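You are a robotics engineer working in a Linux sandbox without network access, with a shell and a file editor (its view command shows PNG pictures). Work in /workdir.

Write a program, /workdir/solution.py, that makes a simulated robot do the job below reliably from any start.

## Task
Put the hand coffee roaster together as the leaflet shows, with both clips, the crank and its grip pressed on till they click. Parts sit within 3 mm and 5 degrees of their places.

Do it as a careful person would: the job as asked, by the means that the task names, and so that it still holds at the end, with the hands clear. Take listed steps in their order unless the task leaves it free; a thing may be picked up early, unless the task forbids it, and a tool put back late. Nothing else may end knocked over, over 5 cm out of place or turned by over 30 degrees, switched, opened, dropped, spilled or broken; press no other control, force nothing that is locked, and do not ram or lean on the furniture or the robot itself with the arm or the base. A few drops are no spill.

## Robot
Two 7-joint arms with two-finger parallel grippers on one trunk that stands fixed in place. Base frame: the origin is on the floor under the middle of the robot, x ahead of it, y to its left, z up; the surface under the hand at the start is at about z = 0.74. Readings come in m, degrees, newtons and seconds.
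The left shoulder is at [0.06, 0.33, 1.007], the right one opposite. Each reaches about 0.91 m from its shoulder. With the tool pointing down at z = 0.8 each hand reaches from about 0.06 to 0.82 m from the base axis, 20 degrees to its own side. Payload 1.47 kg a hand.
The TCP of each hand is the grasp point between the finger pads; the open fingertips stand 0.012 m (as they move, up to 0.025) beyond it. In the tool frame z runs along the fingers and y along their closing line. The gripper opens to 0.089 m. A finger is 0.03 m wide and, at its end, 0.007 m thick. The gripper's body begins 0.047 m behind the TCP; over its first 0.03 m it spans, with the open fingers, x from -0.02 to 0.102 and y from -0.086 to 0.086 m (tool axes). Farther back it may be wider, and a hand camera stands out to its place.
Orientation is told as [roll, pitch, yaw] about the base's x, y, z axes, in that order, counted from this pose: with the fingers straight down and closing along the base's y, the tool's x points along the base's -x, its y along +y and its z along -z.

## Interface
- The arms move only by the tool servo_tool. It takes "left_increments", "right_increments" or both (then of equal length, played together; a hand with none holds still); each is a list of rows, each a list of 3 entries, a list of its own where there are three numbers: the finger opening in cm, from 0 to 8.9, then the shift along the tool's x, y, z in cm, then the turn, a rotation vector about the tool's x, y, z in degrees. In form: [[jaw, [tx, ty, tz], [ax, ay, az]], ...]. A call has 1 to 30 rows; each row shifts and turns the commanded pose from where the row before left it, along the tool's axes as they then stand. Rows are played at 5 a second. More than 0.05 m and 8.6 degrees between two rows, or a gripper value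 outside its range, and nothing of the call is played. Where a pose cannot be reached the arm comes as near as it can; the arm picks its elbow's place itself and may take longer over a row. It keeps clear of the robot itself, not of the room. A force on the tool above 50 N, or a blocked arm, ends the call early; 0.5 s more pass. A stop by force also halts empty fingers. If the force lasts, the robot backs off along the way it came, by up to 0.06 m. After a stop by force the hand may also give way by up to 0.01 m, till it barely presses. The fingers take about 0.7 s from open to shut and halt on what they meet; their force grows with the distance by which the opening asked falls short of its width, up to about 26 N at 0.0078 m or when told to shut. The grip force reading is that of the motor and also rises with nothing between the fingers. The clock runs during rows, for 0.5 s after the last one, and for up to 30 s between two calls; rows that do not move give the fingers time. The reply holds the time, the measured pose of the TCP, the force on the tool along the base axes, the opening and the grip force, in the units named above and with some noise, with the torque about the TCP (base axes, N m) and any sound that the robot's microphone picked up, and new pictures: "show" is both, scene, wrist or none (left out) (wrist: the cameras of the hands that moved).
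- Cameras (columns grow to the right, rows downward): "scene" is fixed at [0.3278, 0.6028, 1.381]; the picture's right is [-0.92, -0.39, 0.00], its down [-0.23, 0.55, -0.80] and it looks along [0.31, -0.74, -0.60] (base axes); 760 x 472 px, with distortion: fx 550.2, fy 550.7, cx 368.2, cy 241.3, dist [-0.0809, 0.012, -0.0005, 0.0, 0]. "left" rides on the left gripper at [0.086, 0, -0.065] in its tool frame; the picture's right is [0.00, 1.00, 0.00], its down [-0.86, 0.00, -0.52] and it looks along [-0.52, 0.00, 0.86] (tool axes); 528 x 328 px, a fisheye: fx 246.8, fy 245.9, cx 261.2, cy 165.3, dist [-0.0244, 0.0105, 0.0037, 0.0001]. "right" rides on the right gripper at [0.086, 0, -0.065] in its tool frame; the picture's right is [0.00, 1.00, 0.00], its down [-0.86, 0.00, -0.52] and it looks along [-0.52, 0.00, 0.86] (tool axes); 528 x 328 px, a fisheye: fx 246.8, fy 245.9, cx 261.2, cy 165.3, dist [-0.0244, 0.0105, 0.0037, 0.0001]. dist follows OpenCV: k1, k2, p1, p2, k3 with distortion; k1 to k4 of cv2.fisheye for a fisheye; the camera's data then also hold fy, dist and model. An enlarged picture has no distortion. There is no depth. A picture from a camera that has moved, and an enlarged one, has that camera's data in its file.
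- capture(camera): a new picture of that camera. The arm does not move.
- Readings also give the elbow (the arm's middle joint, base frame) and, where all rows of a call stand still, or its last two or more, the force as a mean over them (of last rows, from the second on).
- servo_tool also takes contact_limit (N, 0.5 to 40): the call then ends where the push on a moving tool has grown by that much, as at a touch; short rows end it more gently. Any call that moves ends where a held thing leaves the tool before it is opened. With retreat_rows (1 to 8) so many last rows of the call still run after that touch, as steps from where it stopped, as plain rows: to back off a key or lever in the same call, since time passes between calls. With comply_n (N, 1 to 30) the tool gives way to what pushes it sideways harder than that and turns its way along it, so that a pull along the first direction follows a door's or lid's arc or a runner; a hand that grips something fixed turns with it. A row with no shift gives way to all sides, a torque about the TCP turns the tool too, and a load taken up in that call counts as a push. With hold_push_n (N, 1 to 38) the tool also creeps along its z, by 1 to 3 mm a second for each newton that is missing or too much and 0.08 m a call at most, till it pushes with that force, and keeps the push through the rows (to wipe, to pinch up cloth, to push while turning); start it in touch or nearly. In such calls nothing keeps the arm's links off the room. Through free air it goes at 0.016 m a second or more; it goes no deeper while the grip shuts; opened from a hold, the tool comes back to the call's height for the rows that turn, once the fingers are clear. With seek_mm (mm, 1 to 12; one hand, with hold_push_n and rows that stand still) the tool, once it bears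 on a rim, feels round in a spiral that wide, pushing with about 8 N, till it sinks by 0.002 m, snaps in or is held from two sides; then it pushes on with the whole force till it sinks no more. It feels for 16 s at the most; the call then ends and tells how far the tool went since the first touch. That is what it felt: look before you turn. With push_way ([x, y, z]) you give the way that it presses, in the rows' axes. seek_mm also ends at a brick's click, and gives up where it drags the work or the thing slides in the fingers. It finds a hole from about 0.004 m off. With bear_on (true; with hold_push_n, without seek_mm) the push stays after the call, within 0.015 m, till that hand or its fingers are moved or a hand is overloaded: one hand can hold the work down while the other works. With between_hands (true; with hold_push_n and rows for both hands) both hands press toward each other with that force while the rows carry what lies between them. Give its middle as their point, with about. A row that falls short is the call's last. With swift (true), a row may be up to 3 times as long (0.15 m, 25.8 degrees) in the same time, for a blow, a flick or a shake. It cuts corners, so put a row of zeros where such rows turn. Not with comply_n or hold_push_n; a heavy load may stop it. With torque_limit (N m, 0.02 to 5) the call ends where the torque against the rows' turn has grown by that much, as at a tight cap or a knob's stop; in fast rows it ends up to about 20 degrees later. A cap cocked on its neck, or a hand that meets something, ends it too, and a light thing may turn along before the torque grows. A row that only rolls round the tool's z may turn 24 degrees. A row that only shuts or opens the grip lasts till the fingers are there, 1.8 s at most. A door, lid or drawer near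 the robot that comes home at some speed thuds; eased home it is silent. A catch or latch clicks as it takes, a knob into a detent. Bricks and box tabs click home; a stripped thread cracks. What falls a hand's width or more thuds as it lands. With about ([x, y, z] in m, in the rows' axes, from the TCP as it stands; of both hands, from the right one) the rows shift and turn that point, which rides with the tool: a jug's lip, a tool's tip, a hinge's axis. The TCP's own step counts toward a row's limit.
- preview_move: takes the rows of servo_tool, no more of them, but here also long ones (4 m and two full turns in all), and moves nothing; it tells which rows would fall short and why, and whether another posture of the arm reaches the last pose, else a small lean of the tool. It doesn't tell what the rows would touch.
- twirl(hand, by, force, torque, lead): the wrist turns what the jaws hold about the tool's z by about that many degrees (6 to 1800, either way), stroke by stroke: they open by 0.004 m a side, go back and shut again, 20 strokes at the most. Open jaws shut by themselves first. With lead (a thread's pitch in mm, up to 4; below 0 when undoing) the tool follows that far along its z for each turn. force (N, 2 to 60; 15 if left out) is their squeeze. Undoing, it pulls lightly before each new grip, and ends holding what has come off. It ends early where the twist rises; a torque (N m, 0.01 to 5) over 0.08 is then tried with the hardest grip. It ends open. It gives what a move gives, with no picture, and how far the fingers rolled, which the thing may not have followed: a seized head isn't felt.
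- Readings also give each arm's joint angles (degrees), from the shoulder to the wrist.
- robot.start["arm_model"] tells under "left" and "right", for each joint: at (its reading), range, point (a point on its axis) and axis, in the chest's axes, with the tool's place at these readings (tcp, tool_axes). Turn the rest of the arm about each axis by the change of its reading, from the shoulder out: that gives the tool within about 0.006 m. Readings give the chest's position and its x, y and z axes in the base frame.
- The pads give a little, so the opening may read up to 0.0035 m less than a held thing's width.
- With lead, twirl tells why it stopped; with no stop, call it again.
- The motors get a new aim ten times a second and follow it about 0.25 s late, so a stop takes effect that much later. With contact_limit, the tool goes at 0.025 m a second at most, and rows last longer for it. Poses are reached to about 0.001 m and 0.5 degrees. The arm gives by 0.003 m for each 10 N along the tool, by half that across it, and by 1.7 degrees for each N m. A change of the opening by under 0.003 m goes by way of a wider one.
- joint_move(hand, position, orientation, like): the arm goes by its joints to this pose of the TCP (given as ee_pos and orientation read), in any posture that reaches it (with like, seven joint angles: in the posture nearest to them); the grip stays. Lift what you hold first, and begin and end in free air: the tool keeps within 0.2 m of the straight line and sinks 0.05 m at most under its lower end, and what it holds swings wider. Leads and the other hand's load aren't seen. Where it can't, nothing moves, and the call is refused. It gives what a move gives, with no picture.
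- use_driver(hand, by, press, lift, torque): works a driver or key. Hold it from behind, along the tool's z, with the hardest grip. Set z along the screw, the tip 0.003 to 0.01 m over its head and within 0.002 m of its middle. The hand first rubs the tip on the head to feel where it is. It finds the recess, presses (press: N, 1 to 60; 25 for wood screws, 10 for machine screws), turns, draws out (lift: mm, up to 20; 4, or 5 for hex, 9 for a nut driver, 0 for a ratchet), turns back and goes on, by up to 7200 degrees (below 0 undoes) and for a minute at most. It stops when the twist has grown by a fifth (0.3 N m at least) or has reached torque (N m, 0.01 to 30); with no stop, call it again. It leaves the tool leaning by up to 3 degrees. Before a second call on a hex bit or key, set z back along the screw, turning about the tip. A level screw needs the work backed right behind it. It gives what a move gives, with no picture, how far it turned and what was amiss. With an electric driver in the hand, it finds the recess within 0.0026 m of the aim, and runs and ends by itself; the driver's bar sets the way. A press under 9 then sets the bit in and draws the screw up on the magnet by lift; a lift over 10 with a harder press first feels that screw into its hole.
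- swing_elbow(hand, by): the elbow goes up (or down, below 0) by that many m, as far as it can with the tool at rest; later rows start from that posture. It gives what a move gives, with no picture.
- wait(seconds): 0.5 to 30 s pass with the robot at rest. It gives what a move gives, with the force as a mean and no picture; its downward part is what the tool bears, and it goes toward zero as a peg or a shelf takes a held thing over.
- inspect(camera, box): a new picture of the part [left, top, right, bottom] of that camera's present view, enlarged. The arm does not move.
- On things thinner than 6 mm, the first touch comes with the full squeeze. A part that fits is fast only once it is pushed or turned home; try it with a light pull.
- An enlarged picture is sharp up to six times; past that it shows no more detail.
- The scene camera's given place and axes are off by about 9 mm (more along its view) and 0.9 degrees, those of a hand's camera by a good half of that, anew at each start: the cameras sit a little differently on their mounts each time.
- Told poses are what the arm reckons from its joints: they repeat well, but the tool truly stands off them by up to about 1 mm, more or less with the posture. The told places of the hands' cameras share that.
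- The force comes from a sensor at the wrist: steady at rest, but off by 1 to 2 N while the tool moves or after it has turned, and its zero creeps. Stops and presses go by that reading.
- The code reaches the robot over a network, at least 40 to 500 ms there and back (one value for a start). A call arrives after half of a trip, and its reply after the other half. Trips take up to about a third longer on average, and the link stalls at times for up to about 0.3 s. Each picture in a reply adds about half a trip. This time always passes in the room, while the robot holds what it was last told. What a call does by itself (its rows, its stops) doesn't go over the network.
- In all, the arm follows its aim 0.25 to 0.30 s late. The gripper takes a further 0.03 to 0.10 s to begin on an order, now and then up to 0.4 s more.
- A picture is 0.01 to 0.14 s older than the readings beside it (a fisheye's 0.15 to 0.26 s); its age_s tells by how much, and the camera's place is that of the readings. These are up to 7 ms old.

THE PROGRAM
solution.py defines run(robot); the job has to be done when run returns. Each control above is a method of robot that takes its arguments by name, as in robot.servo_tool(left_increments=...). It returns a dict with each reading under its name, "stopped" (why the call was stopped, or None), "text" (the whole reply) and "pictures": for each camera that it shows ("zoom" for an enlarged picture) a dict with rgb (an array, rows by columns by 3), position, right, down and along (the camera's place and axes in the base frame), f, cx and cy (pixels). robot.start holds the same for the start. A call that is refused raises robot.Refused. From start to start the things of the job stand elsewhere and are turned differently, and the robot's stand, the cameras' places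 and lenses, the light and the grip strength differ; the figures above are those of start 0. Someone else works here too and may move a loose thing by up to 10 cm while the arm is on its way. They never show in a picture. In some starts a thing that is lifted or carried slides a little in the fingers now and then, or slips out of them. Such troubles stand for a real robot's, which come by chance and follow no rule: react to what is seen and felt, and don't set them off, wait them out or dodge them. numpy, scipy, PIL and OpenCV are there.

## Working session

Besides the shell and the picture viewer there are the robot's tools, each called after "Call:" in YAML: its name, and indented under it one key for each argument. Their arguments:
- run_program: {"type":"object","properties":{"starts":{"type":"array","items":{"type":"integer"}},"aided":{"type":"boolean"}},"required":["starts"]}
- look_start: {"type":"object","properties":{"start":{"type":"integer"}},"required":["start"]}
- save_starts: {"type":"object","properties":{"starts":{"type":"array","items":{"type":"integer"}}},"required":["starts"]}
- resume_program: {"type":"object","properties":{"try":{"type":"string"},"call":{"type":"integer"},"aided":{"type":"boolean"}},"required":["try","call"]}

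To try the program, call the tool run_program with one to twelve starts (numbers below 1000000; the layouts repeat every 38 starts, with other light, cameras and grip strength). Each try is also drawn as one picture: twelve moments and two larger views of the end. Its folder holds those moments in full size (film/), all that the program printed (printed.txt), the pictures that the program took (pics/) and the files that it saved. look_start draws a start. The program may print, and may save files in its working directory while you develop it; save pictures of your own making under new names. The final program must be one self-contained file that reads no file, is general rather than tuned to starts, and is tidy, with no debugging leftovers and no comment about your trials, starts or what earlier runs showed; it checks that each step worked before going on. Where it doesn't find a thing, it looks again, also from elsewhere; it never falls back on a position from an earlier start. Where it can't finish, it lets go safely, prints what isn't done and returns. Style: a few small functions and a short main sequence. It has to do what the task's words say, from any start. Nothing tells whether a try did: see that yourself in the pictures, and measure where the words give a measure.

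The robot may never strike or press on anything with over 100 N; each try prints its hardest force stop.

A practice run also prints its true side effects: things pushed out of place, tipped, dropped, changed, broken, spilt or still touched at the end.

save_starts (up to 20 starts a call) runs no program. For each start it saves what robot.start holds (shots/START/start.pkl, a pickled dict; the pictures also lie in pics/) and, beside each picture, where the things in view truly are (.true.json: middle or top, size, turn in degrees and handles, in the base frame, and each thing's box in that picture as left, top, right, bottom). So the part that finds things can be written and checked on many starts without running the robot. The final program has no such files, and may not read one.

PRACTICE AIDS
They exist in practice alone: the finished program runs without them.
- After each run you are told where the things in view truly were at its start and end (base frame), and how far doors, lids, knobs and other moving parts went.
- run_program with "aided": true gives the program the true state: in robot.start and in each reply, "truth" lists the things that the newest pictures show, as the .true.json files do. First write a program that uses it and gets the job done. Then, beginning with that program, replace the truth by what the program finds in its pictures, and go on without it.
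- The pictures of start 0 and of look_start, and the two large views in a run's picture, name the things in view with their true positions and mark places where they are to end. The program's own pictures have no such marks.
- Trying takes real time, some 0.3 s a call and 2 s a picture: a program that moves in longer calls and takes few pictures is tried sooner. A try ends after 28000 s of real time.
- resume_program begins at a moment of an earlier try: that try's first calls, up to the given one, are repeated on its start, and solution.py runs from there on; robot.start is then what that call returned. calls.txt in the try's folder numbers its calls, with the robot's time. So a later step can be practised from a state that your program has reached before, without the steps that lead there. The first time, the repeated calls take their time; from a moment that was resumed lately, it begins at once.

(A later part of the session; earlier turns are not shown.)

```bash
cd /workdir && cat src/e_hand.py src/f_plan.py src/g_look.py
```

```text
# ---------------------------------------------------------------- the arms

WIDE = 88.9


class Hand:
    """An arm. taken: the held thing's pose in the hand when it was picked up. grasp: that pose as last seen."""

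    def __init__(self, robot, side):
        self.robot, self.side, self.reply = robot, side, robot.start
        self.sign = 1 if side == 'left' else -1
        self.opening, self.correction, self.matches = WIDE, np.eye(4), []
        self.held, self.width, self.taken, self.grasp, self.clicked = None, 0, None, None, False

    @property
    def pose(self):
        axes = Rotation.from_euler('xyz', self.reply[f'{self.side}_orientation'], degrees=True).as_matrix()
        return frame(1000 * np.array(self.reply[f'{self.side}_ee_pos']), axes) @ DOWN

    @property
    def gap(self):
        return 1000 * self.reply[f'{self.side}_finger_gap']

    @property
    def force(self):
        return np.array(self.reply[f'{self.side}_ft_force'])

    @property
    def twisted(self):
        return abs(self.reply[f'{self.side}_joint angles'][2]) > 35

    def ask(self, control, **arguments):
        try:
            return getattr(self.robot, control)(**arguments)
        except self.robot.Refused as refusal:
            raise Trouble(f'refused: {refusal}') from None

    def posture(self, poses):
        """With the elbow up: the stretch from shoulder to wrist, the wrist's bend, and the last joint's spin."""
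        axis = poses[..., :3, 2]
        wrist = flange = poses[..., :3, 3] - 247 * axis - (60, 330 * self.sign, 1007)
        for _ in range(5):
            stretch = norm(wrist, axis=-1)
            elbow = np.arccos(np.clip((stretch ** 2 + 351 ** 2 - 298 ** 2) / (2 * 351 * stretch), -1, 1))
            slope = (np.arcsin(wrist[..., 2] / stretch) - elbow - np.radians(12.7))[..., None]
            forearm = unit(wrist * (1, 1, 0)) * np.cos(slope) + np.sin(slope) * (0, 0, 1)
            side = unit(forearm - axis * dot(forearm, axis)[..., None])
            wrist = flange - 76 * side
        bend = angle(forearm, axis) * np.sign(dot(side, unit(wrist * (1, 1, 0))) + 0.5)
        return stretch, bend, np.degrees(np.arctan2(dot(side, poses[..., :3, 1]), dot(side, poses[..., :3, 0])))

    def strain(self, poses):
        """What it costs to hold these poses; infinite where the arm cannot."""
        stretch, bend, spin = self.posture(poses)
        able = (stretch > 230) & (stretch < 636) & (bend > 14) & (bend < 150) & (abs(spin) < 163)
        able &= poses[..., 1, 3] * self.sign > -180
        return np.where(able, ((stretch - 440) / 190) ** 4 + (spin / 160) ** 6 + (18 / bend) ** 4, np.inf)

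    def bones(self, pose):
        """Points along the middle of the hand and the forearm."""
        flange = apply(pose, (0, 0, -247))
        elbow = (flange + (60, 330 * self.sign, 1007)) / 2 + (0, 0, 200)
        return np.r_[np.linspace(apply(pose, (0, 0, -90)), flange, 5), np.linspace(flange, elbow, 8)]

    def spun(self, pose, spin):
        return pose @ turn(z=self.posture(pose)[2] - spin)

    def play(self, poses, rests=0, **options):
        """Sends the hand through the poses, one to a row; tells whether nothing stopped it."""
        steps = [offset(inv(a) @ b) for a, b in zip([self.pose, *poses], poses)] + [np.zeros(6)] * rests
        rows = [[self.opening / 10, (step[:3] / 10).tolist(), step[3:].tolist()] for step in steps]
        for k in range(0, len(rows), 30):
            self.reply = self.ask('servo_tool', **{f'{self.side}_increments': rows[k:k + 30]}, **options)
            self.clicked |= 'snap' in self.reply['text']
            if self.reply['stopped']:
                return False
        return True

    def move(self, *goals, pace=42, rests=1, **options):
        poses = [p for a, b in zip([self.pose, *goals], goals) for p in steps_between(a, b, pace)]
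        return self.play(poses, rests, **options)

    def set_opening(self, opening):
        self.opening = min(opening, WIDE)
        self.play([], rests=2)

    def unfold(self, pose):
        """Goes to the pose by the joints, into the posture with the elbow up."""
        x, y = pose[:2, 3] - (60, 330 * self.sign)
        like = [-self.sign * np.degrees(np.arctan2(y, x)), -20, 0, 140, 0, 60, self.sign * self.posture(pose)[2]]
        angles = Rotation.from_matrix((pose @ DOWN)[:3, :3]).as_euler('xyz', degrees=True)
        self.reply = self.ask('joint_move', hand=self.side, position=(pose[:3, 3] / 1000).tolist(),
                              orientation=angles.tolist(), like=[float(a) for a in like])

    def look(self, point, radius):
        """An enlarged picture of what lies within this radius of the point."""
        lens = self.robot.start['pictures'][self.side]
        ray = apply(inv(self.pose @ MOUNT), point)
        centre = lens['f'] * np.arctan2(norm(ray[:2]), ray[2]) * unit(ray[:2]) + (lens['cx'], lens['cy'])
        half = np.clip(lens['f'] * np.arctan2(radius, norm(ray)), 44, 150)
        centre = np.clip(centre, half, np.array(lens['rgb'].shape[1::-1]) - half)
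        reply = self.ask('inspect', camera=self.side, box=np.r_[centre - half, centre + half].astype(int).tolist())
        return View(reply['pictures']['zoom'], self.gap, self.correction)


class Bench:
    """The two hands, and all that is known of the table."""

    def __init__(self, robot):
        self.hands = [Hand(robot, side) for side in ('left', 'right')]
        self.things, self.base, self.located = [], None, None
        self.ground, self.table = np.full(CELLS[::-1], TABLE + 1.5, np.float32), None

    @property
    def clicked(self):
        return any(hand.clicked for hand in self.hands)

    def other(self, hand):
        return self.hands[hand is self.hands[0]]

    def one(self, part):
        return next(thing for thing in self.things if thing.shape is part)

    def family(self, thing):
        """The thing with all that it holds."""
        return [thing, *[other for other in self.things if other.holder is thing]]

    def whole(self, thing):
        """The shape of the thing with all that it holds."""
        return thing.shape.laden(*[(held.shape, tuple(offset(inv(thing.pose) @ held.pose).round(2)))
                                   for held in self.family(thing)[1:]])

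    def rest(self, things):
        return [other for other in self.things if other not in things]

    def carry(self, thing, pose):
        """Notes that the thing has this pose, and that what it holds has gone along."""
        motion = pose @ inv(thing.pose)
        for member in self.family(thing):
            member.pose = motion @ member.pose

    def heights(self, without):
        heights = self.ground.copy()
        for thing in self.rest(without):
            for solid in thing.shape.solids:
                (left, near), (right, far) = [cells_at(f(apply(thing.pose, solid.corners), 0)) for f in (np.min, np.max)]
                cells = np.s_[near:far + 1, left:right + 1]
                starts = apply(inv(thing.pose), np.c_[XS[cells].ravel(), YS[cells].ravel(), np.full(XS[cells].size, 2e3)])
                tops = 2e3 - solid.first_hit(starts, -thing.pose[2:3, :3])
                heights[cells] = np.maximum(heights[cells], tops.reshape(XS[cells].shape))
        return heights


def widened(heights, margin):
    return cv2.dilate(heights, cv2.getStructuringElement(cv2.MORPH_ELLIPSE, (2 * int(margin / CELL) + 1,) * 2))


def route(bench, hand, goal):
    """Poses on the way to the goal, raised over all that stands in between; the last joint keeps off its stop."""
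    start, held = hand.pose, [hand.held] if hand.held else []
    spins, way = hand.posture(np.array([start, goal]))[2], goal[:3, 3] - start[:3, 3]
    swing = unit(np.cross(start[:3, 2], goal[:3, 2])) * angle(start[:3, 2], goal[:3, 2])
    count = int(max(norm(way) / 36, np.hypot(norm(swing), spins[1] - spins[0]) / 7)) + 2
    poses = np.array([hand.spun(shift(*start[:3, 3] + s * way) @ turn(*s * swing) @ frame(axes=start[:3, :3]),
                                spins[0] + s * (spins[1] - spins[0])) for s in np.linspace(0, 1, count)])
    points = np.concatenate([gripper(0, WIDE)[::3], *[apply(hand.grasp, t.shape.points[::5]) for t in held]])
    points = apply(poses, points)
    heights = np.maximum(widened(bench.heights(held), 20), TABLE + 25)
    lifts = np.maximum((value_under(points, heights) + 18 - points[..., 2]).max(1), 0)
    poses[:, 2, 3] += maximum_filter1d(lifts, 3)
    return [*poses, goal]


def travel(bench, hand, goal):
    hand.move(*route(bench, hand, goal), pace=48, rests=2)
    check_hold(hand)
    if norm(offset(inv(goal) @ hand.pose)) > 4 and not hand.reply['stopped']:
        hand.move(goal, rests=2)
    if norm(offset(inv(goal) @ hand.pose)) > 4:
        raise Trouble(f'the {hand.side} hand does not get to its place')


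def check_hold(hand):
    """Notes where the thing in the hand is, if there is one."""
    if thing := hand.held:
        thing.pose = hand.pose @ hand.grasp
        if hand.gap < 1:
            hand.held = None
            raise Trouble(f'the {thing.shape.name} has slipped out of the fingers')


def park(bench, hand):
    """Takes the hand out of the other's way, and its elbow back up."""
    place = shift(310, 420 * hand.sign, 1000) @ DOWN
    place = hand.spun(place, np.clip(hand.posture(hand.pose)[2], -120, 120))
    if norm(hand.pose[:3, 3] - place[:3, 3]) > 20:
        hand.move(*route(bench, hand, place), pace=48)
        check_hold(hand)
    if hand.twisted or norm(offset(inv(place) @ hand.pose)) > 20:
        hand.unfold(place)


BEARINGS = np.array([turn(z=yaw) @ turn(y=pitch) @ DOWN @ shift(*-MOUNT[:3, 3])
                     for pitch in (0, 15, 30, 45) for yaw in range(0, 360, 10)])


def vantages(bench, hand, eyes, target):
    """For those of these eyes that the hand's camera can get to: the handiest pose with the target in view, and its cost."""
    other, heights, found = bench.other(hand), widened(bench.heights([]), 25), []
    for eye in eyes:
        poses = shift(*eye) @ BEARINGS
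        aside = angle((poses @ MOUNT)[:, :3, 2], unit(np.subtract(target, eye)))
        costs = hand.strain(poses) + np.where(aside < 35, (aside / 18) ** 2, np.inf) + 8 * (1 + poses[:, 2, 2])
        costs += abs(hand.posture(poses)[2] - hand.posture(hand.pose)[2]) / 200
        pose = poses[costs.argmin()]
        points = apply(pose, gripper(0, WIDE)[::3])
        if (costs.min() < np.inf and (points[:, 2] > value_under(points, heights) + 25).all()
                and cdist(hand.bones(pose), other.bones(other.pose)).min() > 210):
            found.append((pose, costs.min()))
    return found


def tour(bench, hand, eyes, target, radius):
    """Views of the target from those of these eyes that the hand gets to."""
    park(bench, bench.other(hand))
    poses, views = [pose for pose, _ in vantages(bench, hand, eyes, target)], []
    for pose in sorted(poses, key=lambda pose: hand.posture(pose)[2], reverse=bool(hand.posture(hand.pose)[2] > 0)):
        with suppress(Trouble):
            travel(bench, hand, pose)
            views.append(hand.look(target, radius))
    return views


# ---------------------------------------------------------------- choosing a grasp

# By how much the fingers are wider than a part when they come and when they go, and how far they may spring open.
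SLACK, EASE, SPRING = 8, 4, 18
UP = shift(z=55)


@dataclass
class Plan:
    """Which hand takes a part, the hand's pose there, the part's pose in the hand, and its width between the fingers."""
    hand: Hand
    pick: np.ndarray
    grasp: np.ndarray
    width: float


@lru_cache
def grasps(part):
    """For each pinch of the part: its width, the hand's poses on the part, and what each of them costs."""
    found = []
    for rank, (centre, width) in enumerate(part.pinches):
        sheet = np.array(list(product(range(-40, 41), (width / 2 - 0.4,), range(-40, 41))))
        patch = apply(centre, sheet[part.distance(apply(centre, sheet)) < 0])
        hand, poses, costs = gripper(width + 1, width + 1)[::2], [], []
        for tilt, flip, depth, side in product(range(-180, 180, 10), (0, 180) if len(part.symmetries) == 1 else (0,),
                                               (-18, -12, -6, 0, 3, 5, 7, 9, 12, 16, 22), (0, -8, 8)):
            pose = centre @ turn(y=180 + tilt) @ turn(z=flip) @ shift(side, 0, depth - fingertip(width))
            x, _, z = (apply(inv(pose), patch) - (0, 0, fingertip(width))).T
            pressed = -z[(abs(x) < 13) & (z < -2.5) & (z > -38)]
            near = apply(pose, hand)
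            near = near[((near > part.low - 1) & (near < part.high + 1)).all(1)]
            if len(pressed) > 12 and pressed.mean() > 3.5 and (part.distance(near) > 0).all():
                poses.append(pose)
                costs.append(20 / np.sqrt(len(pressed)) + 14 / (pressed.mean() - 2.5)
                             + abs(depth) / 20 + abs(side) / 8 + abs(tilt) / 15 + np.sqrt(rank))
        found.append((width, np.array(poses), np.array(costs)))
    return found


def crowding(poses, width, slack, maps):
    """What the nearness of other things costs at these poses; infinite where the hand would touch one."""
    hand, costs = gripper(width, min(width + slack, WIDE)), np.full(poses.shape[:-2], np.inf)
    bulky = np.clip(-hand[:, 2] / 40, 0, 1)
    for k in np.flatnonzero((poses[..., 2, 2] < -0.1).any(1)):
        usable = poses[k, :, 2, 2] < -0.1
        points = apply(poses[k, usable].astype(np.float32), hand)
        cells = cells_at(points)
        cells = cells[..., 1] * CELLS[0] + cells[..., 0]
        touches = [(heights.ravel()[cells] + 0.8 + margin * bulky > points[..., 2]).any(1) for margin, heights in maps]
        costs[k, usable] = np.where(touches[0], np.inf, np.sum(touches[1:], axis=0))
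    return costs


def plan(bench, hands, thing, source, target, hover=UP, doubt=0):
    """The cheapest way to take the thing from one pose to another, or None; doubt varies the choice."""
    heights = bench.heights(bench.family(thing))
    maps = [(margin, widened(heights, margin)) for margin in (1.5, 4.5, 9, 18)]
    best, chosen = np.inf, None
    for width, poses, costs in grasps(thing.shape):
        ends = [(pose @ thing.shape.symmetries)[:, None] @ poses for pose in (source, target)]
        room = [crowding(end, width, slack, maps) + doubt * np.random.random(end.shape[:2])
                for end, slack in zip(ends, (SLACK, max(EASE, SPRING - width)))]
        for hand in hands:
            pick, place = [cost + np.maximum(hand.strain(end), hand.strain(back @ end))
                           for cost, end, back in zip(room, ends, (UP, hover))]
            totals = costs + pick.min(0) + place.min(0)
            k = totals.argmin()
            if totals[k] < best:
                spins = [hand.posture(end[:, k])[2] for end in ends]
                i = (pick[:, k] + abs(spins[0] - hand.posture(hand.pose)[2]) / 300).argmin()
                j = (place[:, k] + abs(spins[1] - spins[0][i]) / 300).argmin()
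                best, chosen = totals[k], Plan(hand, ends[0][i, k], inv(ends[1][j, k]) @ target, width)
    return chosen


def open_spots(bench, thing, poses):
    """For each of these poses of the thing: how far it would stay from everything else."""
    free = (bench.table & (bench.ground < TABLE + 5)).astype(np.uint8)
    room = np.minimum(CELL * distance_to(1 - free), distances(bench.rest(bench.family(thing))))
    points = lattice(*zip(thing.shape.low, thing.shape.high), 10)
    return value_under(apply(poses, points), room).min(1)


# ---------------------------------------------------------------- getting to know the table

SURE, LIKELY, FAINT = 0.52, 0.42, 0.2


def fit_fingers(views, depth):
    """The support, the camera's correction and the matched points for a fit to the fingers that begins at this depth."""
    for view in views:
        view.correct(shift(z=depth))
    camera, shots = views[0].camera, [(view, *view.edges(view.limbs[:2])) for view in views]
    rough = best_trial(shots, camera, (15, 15, 0, 0, 0, 0), (0.9, 0.9, 1))
    x, support = fit_edges(shots, lambda x, _: rough @ camera @ nudge(x) @ inv(camera), (3, 3, 3, 0.4, 0.4, 0.4),
                           (8, 6, 4, 3, 2, 1.5, 1.5))
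    motion = rough @ camera @ nudge(x) @ inv(camera)
    matches = [(view, points[::4], view.pixels(apply(motion, points[::4]))) for view, points, _ in shots]
    return support, shift(z=depth) @ inv(camera) @ inv(motion) @ camera, matches


def calibrate_on_fingers(hand):
    """Finds how the camera sits on its mount from the look of the fingers."""
    views = []
    for opening, radius in ((40, 36), (WIDE, 62)):
        hand.set_opening(opening)
        views.append(hand.look(apply(hand.pose, (0, 0, fingertip(opening) - 14)), radius))
    _, hand.correction, hand.matches = max((fit_fingers(views, depth) for depth in range(-24, 25, 3)), key=first)


def calibrate_on_base(bench, hand):
    """Refines the camera's mount, and the base's pose, from views of the base's four sides."""
    base, matches = bench.base, []
    eyes = apply(base.pose, [(0, -135, 225), (110, 0, 225), (0, 135, 225), (-110, 0, 225)])
    for view in (views := tour(bench, hand, eyes, base.middle, 105)):
        motion, support = register([view], [base], bench.things, (7, 7, 0, 0, 0, 2), (3, 3, 3, 0.5, 0.5, 1))
        points = view.edges([base], bench.things)[0][::8]
        if support > 0.35:
            matches.append((view, points, view.pixels(apply(motion, points))))
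    if len(matches) < max(2, len(views) - 1):
        raise Trouble('the base is not where it was')

    def misses(x):
        errors = [x / (5, 5, 5, 0.6, 0.6, 0.6, 5, 5, 0.5, 3)]
        for seen, pose in ((hand.matches, np.eye(4)), (matches, base.pose @ shift(*x[6:9]) @ turn(z=x[9]) @ inv(base.pose))):
            for view, points, pixels in seen:
                view.correct(hand.correction @ nudge(x[:6]))
                errors.append((view.pixels(apply(pose, points)) - pixels).ravel() * 2 / np.sqrt(len(points)))
        return np.concatenate(errors)

    x = least_squares(misses, np.zeros(10), loss='soft_l1', f_scale=0.3).x
    hand.correction, base.pose = hand.correction @ nudge(x[:6]), level(base.pose @ shift(*x[6:9]) @ turn(z=x[9]))
    return views


def overlook(bench, hand, x, y, spin):
    """A wide view of the table about this point."""
    pose = hand.spun(shift(x, y, 1050) @ DOWN, spin)
    for _ in range(2):
        pose = hand.spun(shift(*(x, y) + 70 * pose[:2, 0], 1050) @ DOWN, spin)
    while np.isinf(hand.strain(pose)):
        pose = hand.spun(shift(*pose[:2, 3] + 20 * unit((400, 200 * hand.sign) - pose[:2, 3]), 1050) @ DOWN, spin)
    travel(bench, hand, pose)
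    return hand.look(apply(pose, (-70, 0, 310)), 185)


def survey(bench, spin):
    views = []
    for hand in bench.hands:
        park(bench, bench.other(hand))
        for x, y in ((430, 280), (690, 280), (690, 80), (430, 80)):
            with suppress(Trouble):
                views.append(overlook(bench, hand, x, y * hand.sign, -spin * hand.sign))
    return views


def look_around(bench, point, radius):
    """Views of the point from up to three sides, by the nearer of the empty hands."""
    hand = max(bench.hands, key=lambda hand: (hand.held is None, hand.sign * point[1]))
    middle, hand.opening = np.array([min(point[0], 700), point[1], TABLE]), WIDE
    return tour(bench, hand, [middle + apply(turn(z=yaw), (110, 0, 280)) for yaw in (70, 180, 290)], point, radius)


def find(bench, thing, views, poses, least, guesses=()):
    """Notes where the views show the thing, looking closer if in doubt; tells whether they bear it out well enough."""
    shape, others = bench.whole(thing), bench.rest(bench.family(thing))
    sighted = sightings(views, shape, poses, others, bench.table & (distances(others) > 6))
    found = sorted((appraise(views, Thing(shape, pose), others) for pose in [*guesses, *sighted[:int(1 + 200 / shape.radius)]]),
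                   key=first, reverse=True)
    if found and found[0][0] < SURE:
        rivals, found = [Thing(shape, pose) for score, pose in found[:4] if score > max(0.8 * found[0][0], FAINT)], []
        while rivals:
            point = rivals[0].middle
            close = look_around(bench, point, shape.radius + 35)
            found += [appraise(close, rival, others) for rival in rivals if norm(rival.middle - point) < 20]
            rivals = [rival for rival in rivals if norm(rival.middle - point) >= 20]
    score, pose = max(found, key=first, default=(0, None))
    if score > least:
        bench.carry(thing, pose)
    return score > least


def take_stock(bench):
    """Finds all parts of the kit, looking again from other sides while one is missing."""
    views, missing = [], list(KIT)
    for spin, least in ((160, 0.36), (90, 0.3), (-90, FAINT)):
        views += survey(bench, spin)
        bench.ground, bench.table = surroundings(views, bench.things)
        for part in list(missing):
            thing, known = Thing(part, np.eye(4)), bench.things
            bench.things = [*known, thing, *[Thing(held, pose, thing) for held, pose in part.load]]
            if find(bench, thing, views, turned(bench.whole(thing), np.eye(4)), least):
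                missing.remove(part)
            else:
                bench.things = known
        if not missing:
            break
    else:
        raise Trouble('not found: ' + ', '.join(part.name for part in missing))
    bench.base, drum = bench.one(BASE), bench.one(DRUM)
    bench.ground, bench.table = surroundings(views, bench.things)
    views = look_around(bench, drum.middle, 110)
    drum.pose = appraise(views, drum, bench.things, 8)[1]
    drum.pose = max((drum.pose, drum.pose @ turn(z=180)), key=lambda pose: has_shaft(views, pose))


def confirm(bench, view, thing):
    """Corrects the pose of a thing that is to be picked up, and of its holder, from a close view."""
    root, just_located = thing.holder or thing, bench.located
    score, pose = appraise([view], Thing(bench.whole(root), root.pose), bench.rest(bench.family(root)), 8)
    bench.located = None
    if score > FAINT:
        bench.carry(root, pose)
    elif just_located is not root:
        raise Trouble(f'the {thing.shape.name} is not where it was')


def locate(bench, thing, guesses=()):
    """Finds a thing again that has been moved or has fallen: round where it was, and else all over the table."""
    shape, views = bench.whole(thing), look_around(bench, np.r_[thing.middle[:2], TABLE + 20], 150)
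    guesses = [guess for guess in (thing.pose, thing.origin, *guesses) if guess is not None]
    score, pose = max((appraise(views, Thing(shape, guess), bench.rest(bench.family(thing)), 8) for guess in guesses), key=first)
    bench.located = thing
    if score > LIKELY:
        return bench.carry(thing, pose)
    if shape.radius > 70:
        poses = turned(shape, np.eye(4))
        poses = poses[poses[:, :3, 0] @ thing.pose[:3, 0] > 0]
    else:
        poses = np.concatenate([turned(shape, attitude) for attitude in attitudes(shape)])
    for spin, least in ((None, 0.36), (160, 0.3), (90, FAINT)):
        views += survey(bench, spin) if spin else []
        if find(bench, thing, views, poses, least, [pose]):
            return
    raise Trouble(f'the {shape.name} is lost')
```

```bash
cd /workdir && cat src/h_steps.py
```

```text
# ---------------------------------------------------------------- handling

def close_on(hand, pose, width):
    """Comes down to the pose and shuts the fingers on what is this wide."""
    hand.move(shift(z=22) @ pose, pace=25, rests=0)
    if not hand.move(pose, pace=5, contact_limit=5):
        raise Trouble('the fingers met something on the way down')
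    hand.move(pose)
    hand.width = width
    hand.set_opening(0)
    if not max(width - 4, 1) < hand.gap < width + 2.5:
        raise Trouble(f'the fingers hold {hand.gap:.0f} mm instead of {width:.0f} mm')


def let_go(hand, back=UP):
    hand.held = None
    hand.set_opening(max(hand.width, hand.gap) + EASE)
    hand.move(back @ hand.pose, pace=20, rests=2)


def pick_up(bench, thing, chosen):
    hand = chosen.hand
    park(bench, bench.other(hand))
    if hand.twisted:
        park(bench, hand)
    thing.pose, hand.opening = chosen.pick @ chosen.grasp, min(chosen.width + SLACK, WIDE)
    travel(bench, hand, UP @ chosen.pick)
    confirm(bench, hand.look(thing.middle, thing.shape.radius + 15), thing)
    close_on(hand, thing.pose @ inv(chosen.grasp), chosen.width)
    missed = offset(inv(hand.pose) @ thing.pose @ inv(chosen.grasp))
    hand.held, hand.taken = thing, shift(missed[0], 0, missed[2]) @ chosen.grasp
    hand.grasp, thing.holder, thing.origin = hand.taken, None, hand.pose @ hand.taken
    hand.move(UP @ hand.pose, pace=14, rests=0)
    check_hold(hand)
    return hand


def set_down(bench, hand, spot):
    """Lowers the held thing onto this pose till it touches, and lets go."""
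    thing, place = hand.held, spot @ inv(hand.grasp)
    park(bench, bench.other(hand))
    travel(bench, hand, UP @ place)
    hand.move(shift(z=20) @ place, pace=15, rests=2, contact_limit=6)
    hand.move(shift(z=-4) @ place, pace=2.5, contact_limit=4)
    check_hold(hand)
    thing.pose = spot
    let_go(hand)


def relay(bench, thing, onward):
    """Sets the thing down in the open, as upright as it can be, and if possible so that there is a way onward."""
    zones = [np.array([shift(x, side * y) for x, y in product(range(360, 621, 20), range(0, 261, 20))]) for side in (-1, 1)]
    for attitude in attitudes(thing.shape):
        options = []
        for zone, yaw in product(zones, range(0, 360, 45)):
            spots = zone @ turn(z=yaw) @ turned(thing.shape, attitude)[0]
            room = open_spots(bench, thing, spots)
            spot = spots[np.argmax(np.minimum(room, 60) - norm(zone[:, :2, 3] - (470, 0), axis=1) / 8)]
            if room.max() > 15 and (chosen := plan(bench, bench.hands, thing, thing.pose, spot)):
                options.append((spot, chosen))
        if options:
            spot, chosen = next((option for option in options if onward(option[0])), options[np.random.randint(len(options))])
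            return set_down(bench, pick_up(bench, thing, chosen), spot)
    raise Trouble(f'the fingers do not get at the {thing.shape.name}')


def free_hands(bench, keep=False):
    """Opens the fingers; what they carry is first put back where it came from, unless it is to be kept."""
    for hand in sorted(bench.hands, key=lambda hand: hand.held is not None):
        with suppress(Trouble):
            check_hold(hand)
            if hand.held and not keep:
                set_down(bench, hand, hand.held.origin)
        if hand.opening == 0 and not hand.held:
            let_go(hand)


def set_up_base(bench, attempt):
    """Calibrates both cameras, and sets the base down with its crank end towards the right hand."""
    base = bench.base
    if attempt:
        free_hands(bench)
        locate(bench, base)
    near, far = sorted(bench.hands, key=lambda hand: -hand.sign * base.middle[1])
    views = calibrate_on_base(bench, near)
    base.pose = max((base.pose, base.pose @ turn(z=180)), key=lambda pose: has_label(views, pose))
    spots = np.array([base.pose, *[shift(x, y, TABLE) @ turn(z=yaw) for x, y, yaw in
                                   product(range(420, 561, 10), range(-100, 101, 10), (-90, -100, -110))]])
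    astray = norm((spots[:, :2, 3] - (470, 0)) / 90, axis=1) + angle(spots[:, :3, 0], np.array([-0.17, -0.98, 0])) / 25
    costs = astray ** 2 + 100 / (open_spots(bench, base, spots) + 1)
    if costs[0] > costs.min() + 3:
        chosen = plan(bench, bench.hands, base, base.pose, spots[costs.argmin()], doubt=attempt)
        if chosen is None:
            raise Trouble('no way to turn the base')
        set_down(bench, pick_up(bench, base, chosen), spots[costs.argmin()])
    calibrate_on_base(bench, far)


# ---------------------------------------------------------------- the leaflet's steps

@dataclass
class Step:
    """A part, its seat on the base, the kind of part that takes it, how deep it goes in and what play it has there.

    A part with a drop is let go that far above its seat; one that clicks has to be pressed home.
    """
    part: Part
    seat: np.ndarray
    taker: Part
    entry: float
    play: float
    drop: float = 0
    clicks: bool = False

    @property
    def sideways(self):
        return self.seat[2, 2] < 0.5

    @property
    def leeway(self):
        """How far short of its seat the part may stop and yet be in."""
        return self.entry - 3 if self.clicks else 2.5


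LEAFLET = [Step(PAN, shift(z=10), BASE, 18, 1.4),
           Step(CUP, shift(z=14), PAN, 6, 1.8),
           Step(WICK, shift(z=17), CUP, 8, 2.5, drop=17),
           Step(RING, shift(z=36), CUP, 6, 1.7),
           Step(LID, shift(z=44), RING, 6, 1.2),
           *[Step(STAND, shift(x, 0, 10) @ ACROSS, BASE, 18, 0.5) for x in (-62, 62)],
           *[Step(SHIELD, shift(0, y, 10), BASE, 18, 0.5) for y in (35.4, -35.4)],
           *[Step(BEARING, shift(x, 0, 98) @ ACROSS, STAND, 24, 0.4) for x in (-62, 62)],
           Step(DRUM, shift(z=106.6), BEARING, 19, 0.9),
           *[Step(CLIP, shift(x, 0, 113.1) @ ACROSS, STAND, 8.5, 0.5, clicks=True) for x in (-62, 62)],
           Step(CRANK, shift(78.7, 0, 106.6) @ OUTWARD, DRUM, 13.3, 0.4, clicks=True),
           Step(GRIP, shift(85, 0, 68.6) @ OUTWARD, CRANK, 20, 0.4, clicks=True)]


def takers(bench, step):
    """The parts of the roaster that take this step's part."""
    seat = (bench.base.pose @ step.seat)[None, :3, 3]
    return [thing for thing in bench.family(bench.base)
            if thing.shape is step.taker and thing.shape.distance(apply(inv(thing.pose), seat)) < 60]


def seat_of(bench, step):
    """The seat's pose, given where its takers stand; play that the fit can spare goes to making up for them."""
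    astray = np.mean([thing.astray for thing in takers(bench, step)], axis=0)
    return bench.base.pose @ shift(*unit(astray) * max(norm(astray) - max(step.play - 1, 0), 0)) @ step.seat


def backing(bench, step, distance):
    """The motion out of the seat by this distance."""
    return shift(*distance * (bench.base.pose @ step.seat)[:3, 2])


def take(bench, step, thing, attempt):
    """Picks the thing up so that it can go into its seat, first setting it down otherwise if need be."""
    hands, target = bench.hands[1:] if step.sideways else bench.hands, seat_of(bench, step) @ shift(z=step.drop)

    def onward(source):
        return plan(bench, hands, thing, source, target, backing(bench, step, step.entry + 25), attempt)

    for _ in range(4):
        if chosen := onward(thing.pose):
            return pick_up(bench, thing, chosen)
        relay(bench, thing, onward)
    raise Trouble(f'no way to take the {step.part.name} to its seat')


def looseness(things, point, eyes, others):
    """How loosely views from these eyes would fix where this point of the things is."""
    rows = []
    for eye in eyes:
        points, tangents = outlines(things, eye, others)
        normals = unit(np.cross(tangents, points - eye))
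        rows += list(np.c_[normals, np.cross(points - point, normals) / 60])
    rows = np.reshape(rows, (-1, 6))
    return np.sqrt(np.trace(inv(rows.T @ rows * things[0].shape.spacing + np.eye(6))[:3, :3]))


def watch(bench, hand, step, attempt):
    """Sends the idle hand to where its camera adds most to that of the busy one."""
    idle, point, own = bench.other(hand), hand.held.middle, (hand.pose @ MOUNT)[:3, 3]
    others = [*bench.things, *limbs(hand.pose, hand.gap)]
    ends = ([hand.held], hand.held.pose[:3, 3]), (takers(bench, step), seat_of(bench, step)[:3, 3])

    def cost(post):
        eye = (post[0] @ MOUNT)[:3, 3]
        doubt = sum(looseness(things, tip, (own, eye), others) for things, tip in ends)
        return doubt + 0.2 / norm(np.cross(unit(eye - point), unit(own - point))) + post[1] / 100 + norm(eye - point) / 1500

    eyes = [point + apply(turn(z=yaw * idle.sign) @ turn(y=-pitch), (distance, 0, 0))
            for yaw, pitch, distance in product(range(30, 151, 15), (24, 38, 55), (330, 420))]
    posts = sorted(vantages(bench, idle, eyes, point), key=cost)
    if not posts:
        raise Trouble('the other hand finds no place to watch from')
    idle.opening = WIDE
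    travel(bench, idle, posts[2 * attempt % len(posts)][0])


def tie(bench, views, others, *groups):
    """Corrects the roaster's pose by the first of these groups of its parts, and ties the views to each in turn."""
    motion, support = register(views, groups[0], others, (4, 4, 0, 0, 0, 1.5), (1, 1, 0, 0, 0, 0.3))
    if support < 0.3:
        raise Trouble('the roaster is not where it was')
    bench.carry(bench.base, motion @ bench.base.pose)
    for view, things in product(views, groups):
        view.anchor(register([view], things, others, (1.5, 1.5, 0, 0, 0, 0), (0.7, 0.7, 0.3, 0, 0, 0))[0])


def look_at_seat(bench, hand, step, point):
    """Views of the point by both hands, tied to the parts that take this step's part; and what may hide things."""
    views = [hand.look(point, 85), bench.other(hand).look(point, 105)]
    others = [*bench.things, *views[0].limbs]
    tie(bench, views, others, bench.family(bench.base), takers(bench, step))
    return views, others


def align(bench, hand, step):
    """The pose of the hand at which the held part would be in its seat, as both cameras see the two."""
    hand.grasp, thing = hand.taken, hand.held
    check_hold(hand)
    views, others = look_at_seat(bench, hand, step, (thing.middle + seat_of(bench, step)[:3, 3]) / 2)
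    tool = views[0].drift @ hand.pose
    motion, support = register(views, [thing.moved(views[0].drift)], others, (7, 0, 7, 0, 10, 0), (1, 1, 1, 0.4, 1, 0.4),
                               pivot=hand.pose @ shift(z=fingertip(hand.gap) - 6))
    if support < 0.3:
        raise Trouble(f'the {step.part.name} is not in the fingers as it was')
    slide = inv(tool) @ motion @ tool
    hand.grasp = nudge(offset(slide) * (1, 0, 1, 0, 1, 0)) @ hand.taken
    return inv(views[0].drift) @ seat_of(bench, step) @ shift(z=step.drop) @ inv(slide @ hand.taken)


def insert(bench, hand, step):
    """Brings the held part into its seat; where it catches, backs out, looks again and tries a little aside.

    Gives how far the part stays short of its seat.
    """
    goal, mouth = align(bench, hand, step), backing(bench, step, step.entry + 4)
    axes = seat_of(bench, step)[:3, :3]
    hand.move(mouth @ goal, pace=5, rests=2, contact_limit=6)
    for tries in range(8):
        aside = apply(turn(z=137.5 * tries), (0.8 * step.play * np.sqrt(tries), 0, 0))
        goal = shift(*axes @ aside) @ align(bench, hand, step)
        hand.move(mouth @ goal)
        hand.move(mouth @ goal, backing(bench, step, 0 if step.drop else -2.5) @ goal, pace=2.5, contact_limit=3.5)
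        check_hold(hand)
        short = (hand.pose - goal)[:3, 3] @ axes[:, 2]
        if short < step.leeway or hand.clicked:
            return short
        hand.move(mouth @ goal, pace=5, rests=2)
    raise Trouble(f'the {step.part.name} stops {short:.0f} mm short of its seat')


def hold_drum(bench, hand):
    """Takes hold of the drum from above, with the camera away from the crank."""
    pose = bench.one(DRUM).pose @ shift(-20, 0, fingertip(56) - 12) @ DOWN
    park(bench, hand)
    hand.opening = 56 + SLACK
    travel(bench, hand, UP @ pose)
    close_on(hand, pose, 56)


def press(bench, hand, step, reach):
    """Pushes on in short steps till the part clicks, then eases off; against a push from the side the drum is held."""
    if step.sideways:
        hold_drum(bench, bench.other(hand))
    start, rest, out, sent = hand.pose, hand.force, seat_of(bench, step)[:3, 2], 0
    while not hand.clicked and sent < reach and (hand.force - rest) @ out < 32:
        hand.move(backing(bench, step, -1.2) @ hand.pose)
        sent += 1.2
    hand.move(backing(bench, step, sent + (hand.pose - start)[:3, 3] @ out) @ hand.pose)
    if step.sideways:
        let_go(bench.other(hand))


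def note_if_seated(bench, step, thing):
    """Counts the thing as a part of the roaster if it has clicked or its pose is that of its seat."""
    seat = seat_of(bench, step)
    x, y, z = (0, 0, 0) if bench.clicked else (thing.middle - apply(seat, thing.shape.middle)) @ seat[:3, :3]
    if bench.clicked or np.hypot(x, y) < 3.5 and abs(z) < step.leeway and angle(thing.pose[:3, 2], seat[:3, 2]) < 6:
        thing.holder, thing.pose = bench.base, shift(*seat[:2, :2] @ (x, y)) @ seat
        thing.astray = (inv(bench.base.pose) @ thing.pose - step.seat)[:3, 3]


def check_seated(bench, hand, step, thing):
    if not bench.clicked:
        views, others = look_at_seat(bench, hand, step, thing.middle)
        seated = Thing(step.part, seat_of(bench, step))
        motion, support = register(views, [seated], set(others) - {thing}, (2, 2, 3, 0, 0, 0), (1, 1, 1, 0.5, 0.5, 0.5))
        if support < 0.28:
            raise Trouble(f'the {step.part.name} is not seen in its seat')
        thing.pose = motion @ seated.pose
    note_if_seated(bench, step, thing)
    if thing.holder is None:
        raise Trouble(f'the {step.part.name} does not sit well')


def mount(bench, hand, step, attempt):
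    """Puts the held part into its seat."""
    thing, place = hand.held, seat_of(bench, step) @ shift(z=step.drop) @ inv(hand.grasp)
    park(bench, bench.other(hand))
    travel(bench, hand, backing(bench, step, step.entry + (55 if step.sideways else 25)) @ place)
    hand.move(backing(bench, step, step.entry + 25) @ place, rests=2)
    check_hold(hand)
    watch(bench, hand, step, attempt)
    short = insert(bench, hand, step)
    try:
        if step.clicks and not hand.clicked:
            press(bench, hand, step, short + 12)
    finally:
        let_go(hand, backing(bench, step, 55))
    check_seated(bench, hand, step, thing)


def tap(bench, step, thing):
    """Presses a part that is in its seat home with shut fingers."""
    top = thing.pose @ shift(z=thing.shape.high[2] - thing.shape.distance(np.array([(6, 0, thing.shape.high[2])]))[0])
    poses = [top @ turn(z=yaw) @ turn(y=180 + tilt) @ shift(13 * np.sign(tilt), 0, -fingertip(0))
             for yaw, tilt in product((0, 180), (0, -30, 30) if step.sideways else (0,))]
    hand, pose = min(product(bench.hands[1:] if step.sideways else bench.hands, poses),
                     key=lambda option: option[0].strain(option[1]) + 100 * option[1][2, 2])
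    park(bench, bench.other(hand))
    hand.opening = 0
    travel(bench, hand, backing(bench, step, 55) @ pose)
    hand.move(backing(bench, step, 14) @ pose, pace=15)
    hand.move(backing(bench, step, -4) @ pose, pace=2, contact_limit=3)
    press(bench, hand, step, 16)
    hand.move(backing(bench, step, 55) @ pose, pace=20)
    if not hand.clicked:
        raise Trouble(f'the {step.part.name} does not click')


def centre_drum(bench):
    """Sets the stands upright again where a push from the side has left them leaning."""
    drum, hand = bench.one(DRUM), bench.hands[0]
    for _ in range(4):
        views = look_around(bench, bench.base.middle + (0, 0, 50), 135)
        tie(bench, views, bench.things, [bench.base])
        drum.pose, drum.astray = bench.base.pose @ shift(z=106.6), (0, 0, 0)
        motion, _ = register(views, [drum], bench.things, (7, 0, 0, 0, 0, 0), (2, 0.5, 0.5, 0, 0, 0), drum.pose)
        lean = (inv(drum.pose) @ motion @ drum.pose)[0, 3]
        if abs(lean) < 1.5:
            return
        park(bench, bench.other(hand))
        hold_drum(bench, hand)
        hand.move(shift(*-lean * drum.pose[:3, 0]) @ hand.pose, pace=1, rests=2, contact_limit=8)
        let_go(hand)
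    print(f'the drum may stay {abs(lean):.0f} mm off the middle')


def review(bench, step, thing, afresh):
    """After a trouble: finds out where the roaster and the thing are now."""
    free_hands(bench, keep=not afresh)
    locate(bench, bench.base)
    if thing.holder is bench.base:
        thing.holder = None if afresh and not (step.sideways or bench.clicked) else bench.base
    elif thing.holder and not afresh:
        locate(bench, thing.holder)
    elif not any(hand.held for hand in bench.hands):
        thing.holder, seat = None, seat_of(bench, step)
        if not bench.clicked:
            locate(bench, thing, [seat] if norm((thing.middle - seat[:3, 3])[:2]) < 60 else [])
        note_if_seated(bench, step, thing)


def fit_part(bench, step, thing, attempt):
    if attempt:
        review(bench, step, thing, afresh=attempt % 2 == 0)
    if thing.holder is not bench.base:
        hand = next((hand for hand in bench.hands if hand.held), None) or take(bench, step, thing, attempt)
        mount(bench, hand, step, attempt)
    if step.clicks and not bench.clicked:
        tap(bench, step, thing)
    if step.sideways:
        centre_drum(bench)


def persist(action, *arguments):
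    """Tries the action till it works; it is told how often it has failed."""
    for attempt in range(7):
        with suppress(Trouble):
            return action(*arguments, attempt)
    action(*arguments, 7)


def do_step(bench, step):
    thing = min((thing for thing in bench.things if thing.shape is step.part and thing.holder is not bench.base),
                key=lambda thing: thing.middle[0])
    for hand in bench.hands:
        hand.clicked = False
    persist(fit_part, bench, step, thing)


def run(robot):
    bench, undone = Bench(robot), list(LEAFLET)
    try:
        for hand in bench.hands:
            hand.unfold(hand.spun(shift(310, 420 * hand.sign, 1000) @ DOWN, -120 * hand.sign))
            calibrate_on_fingers(hand)
        take_stock(bench)
        persist(set_up_base, bench)
        while undone:
            do_step(bench, undone[0])
            undone.pop(0)
    except Trouble as trouble:
        print(f'Stopped, as {trouble}. Not fitted:', ', '.join(step.part.name for step in undone))
    with suppress(Trouble):
        free_hands(bench)
        for hand in bench.hands:
            park(bench, hand)
```

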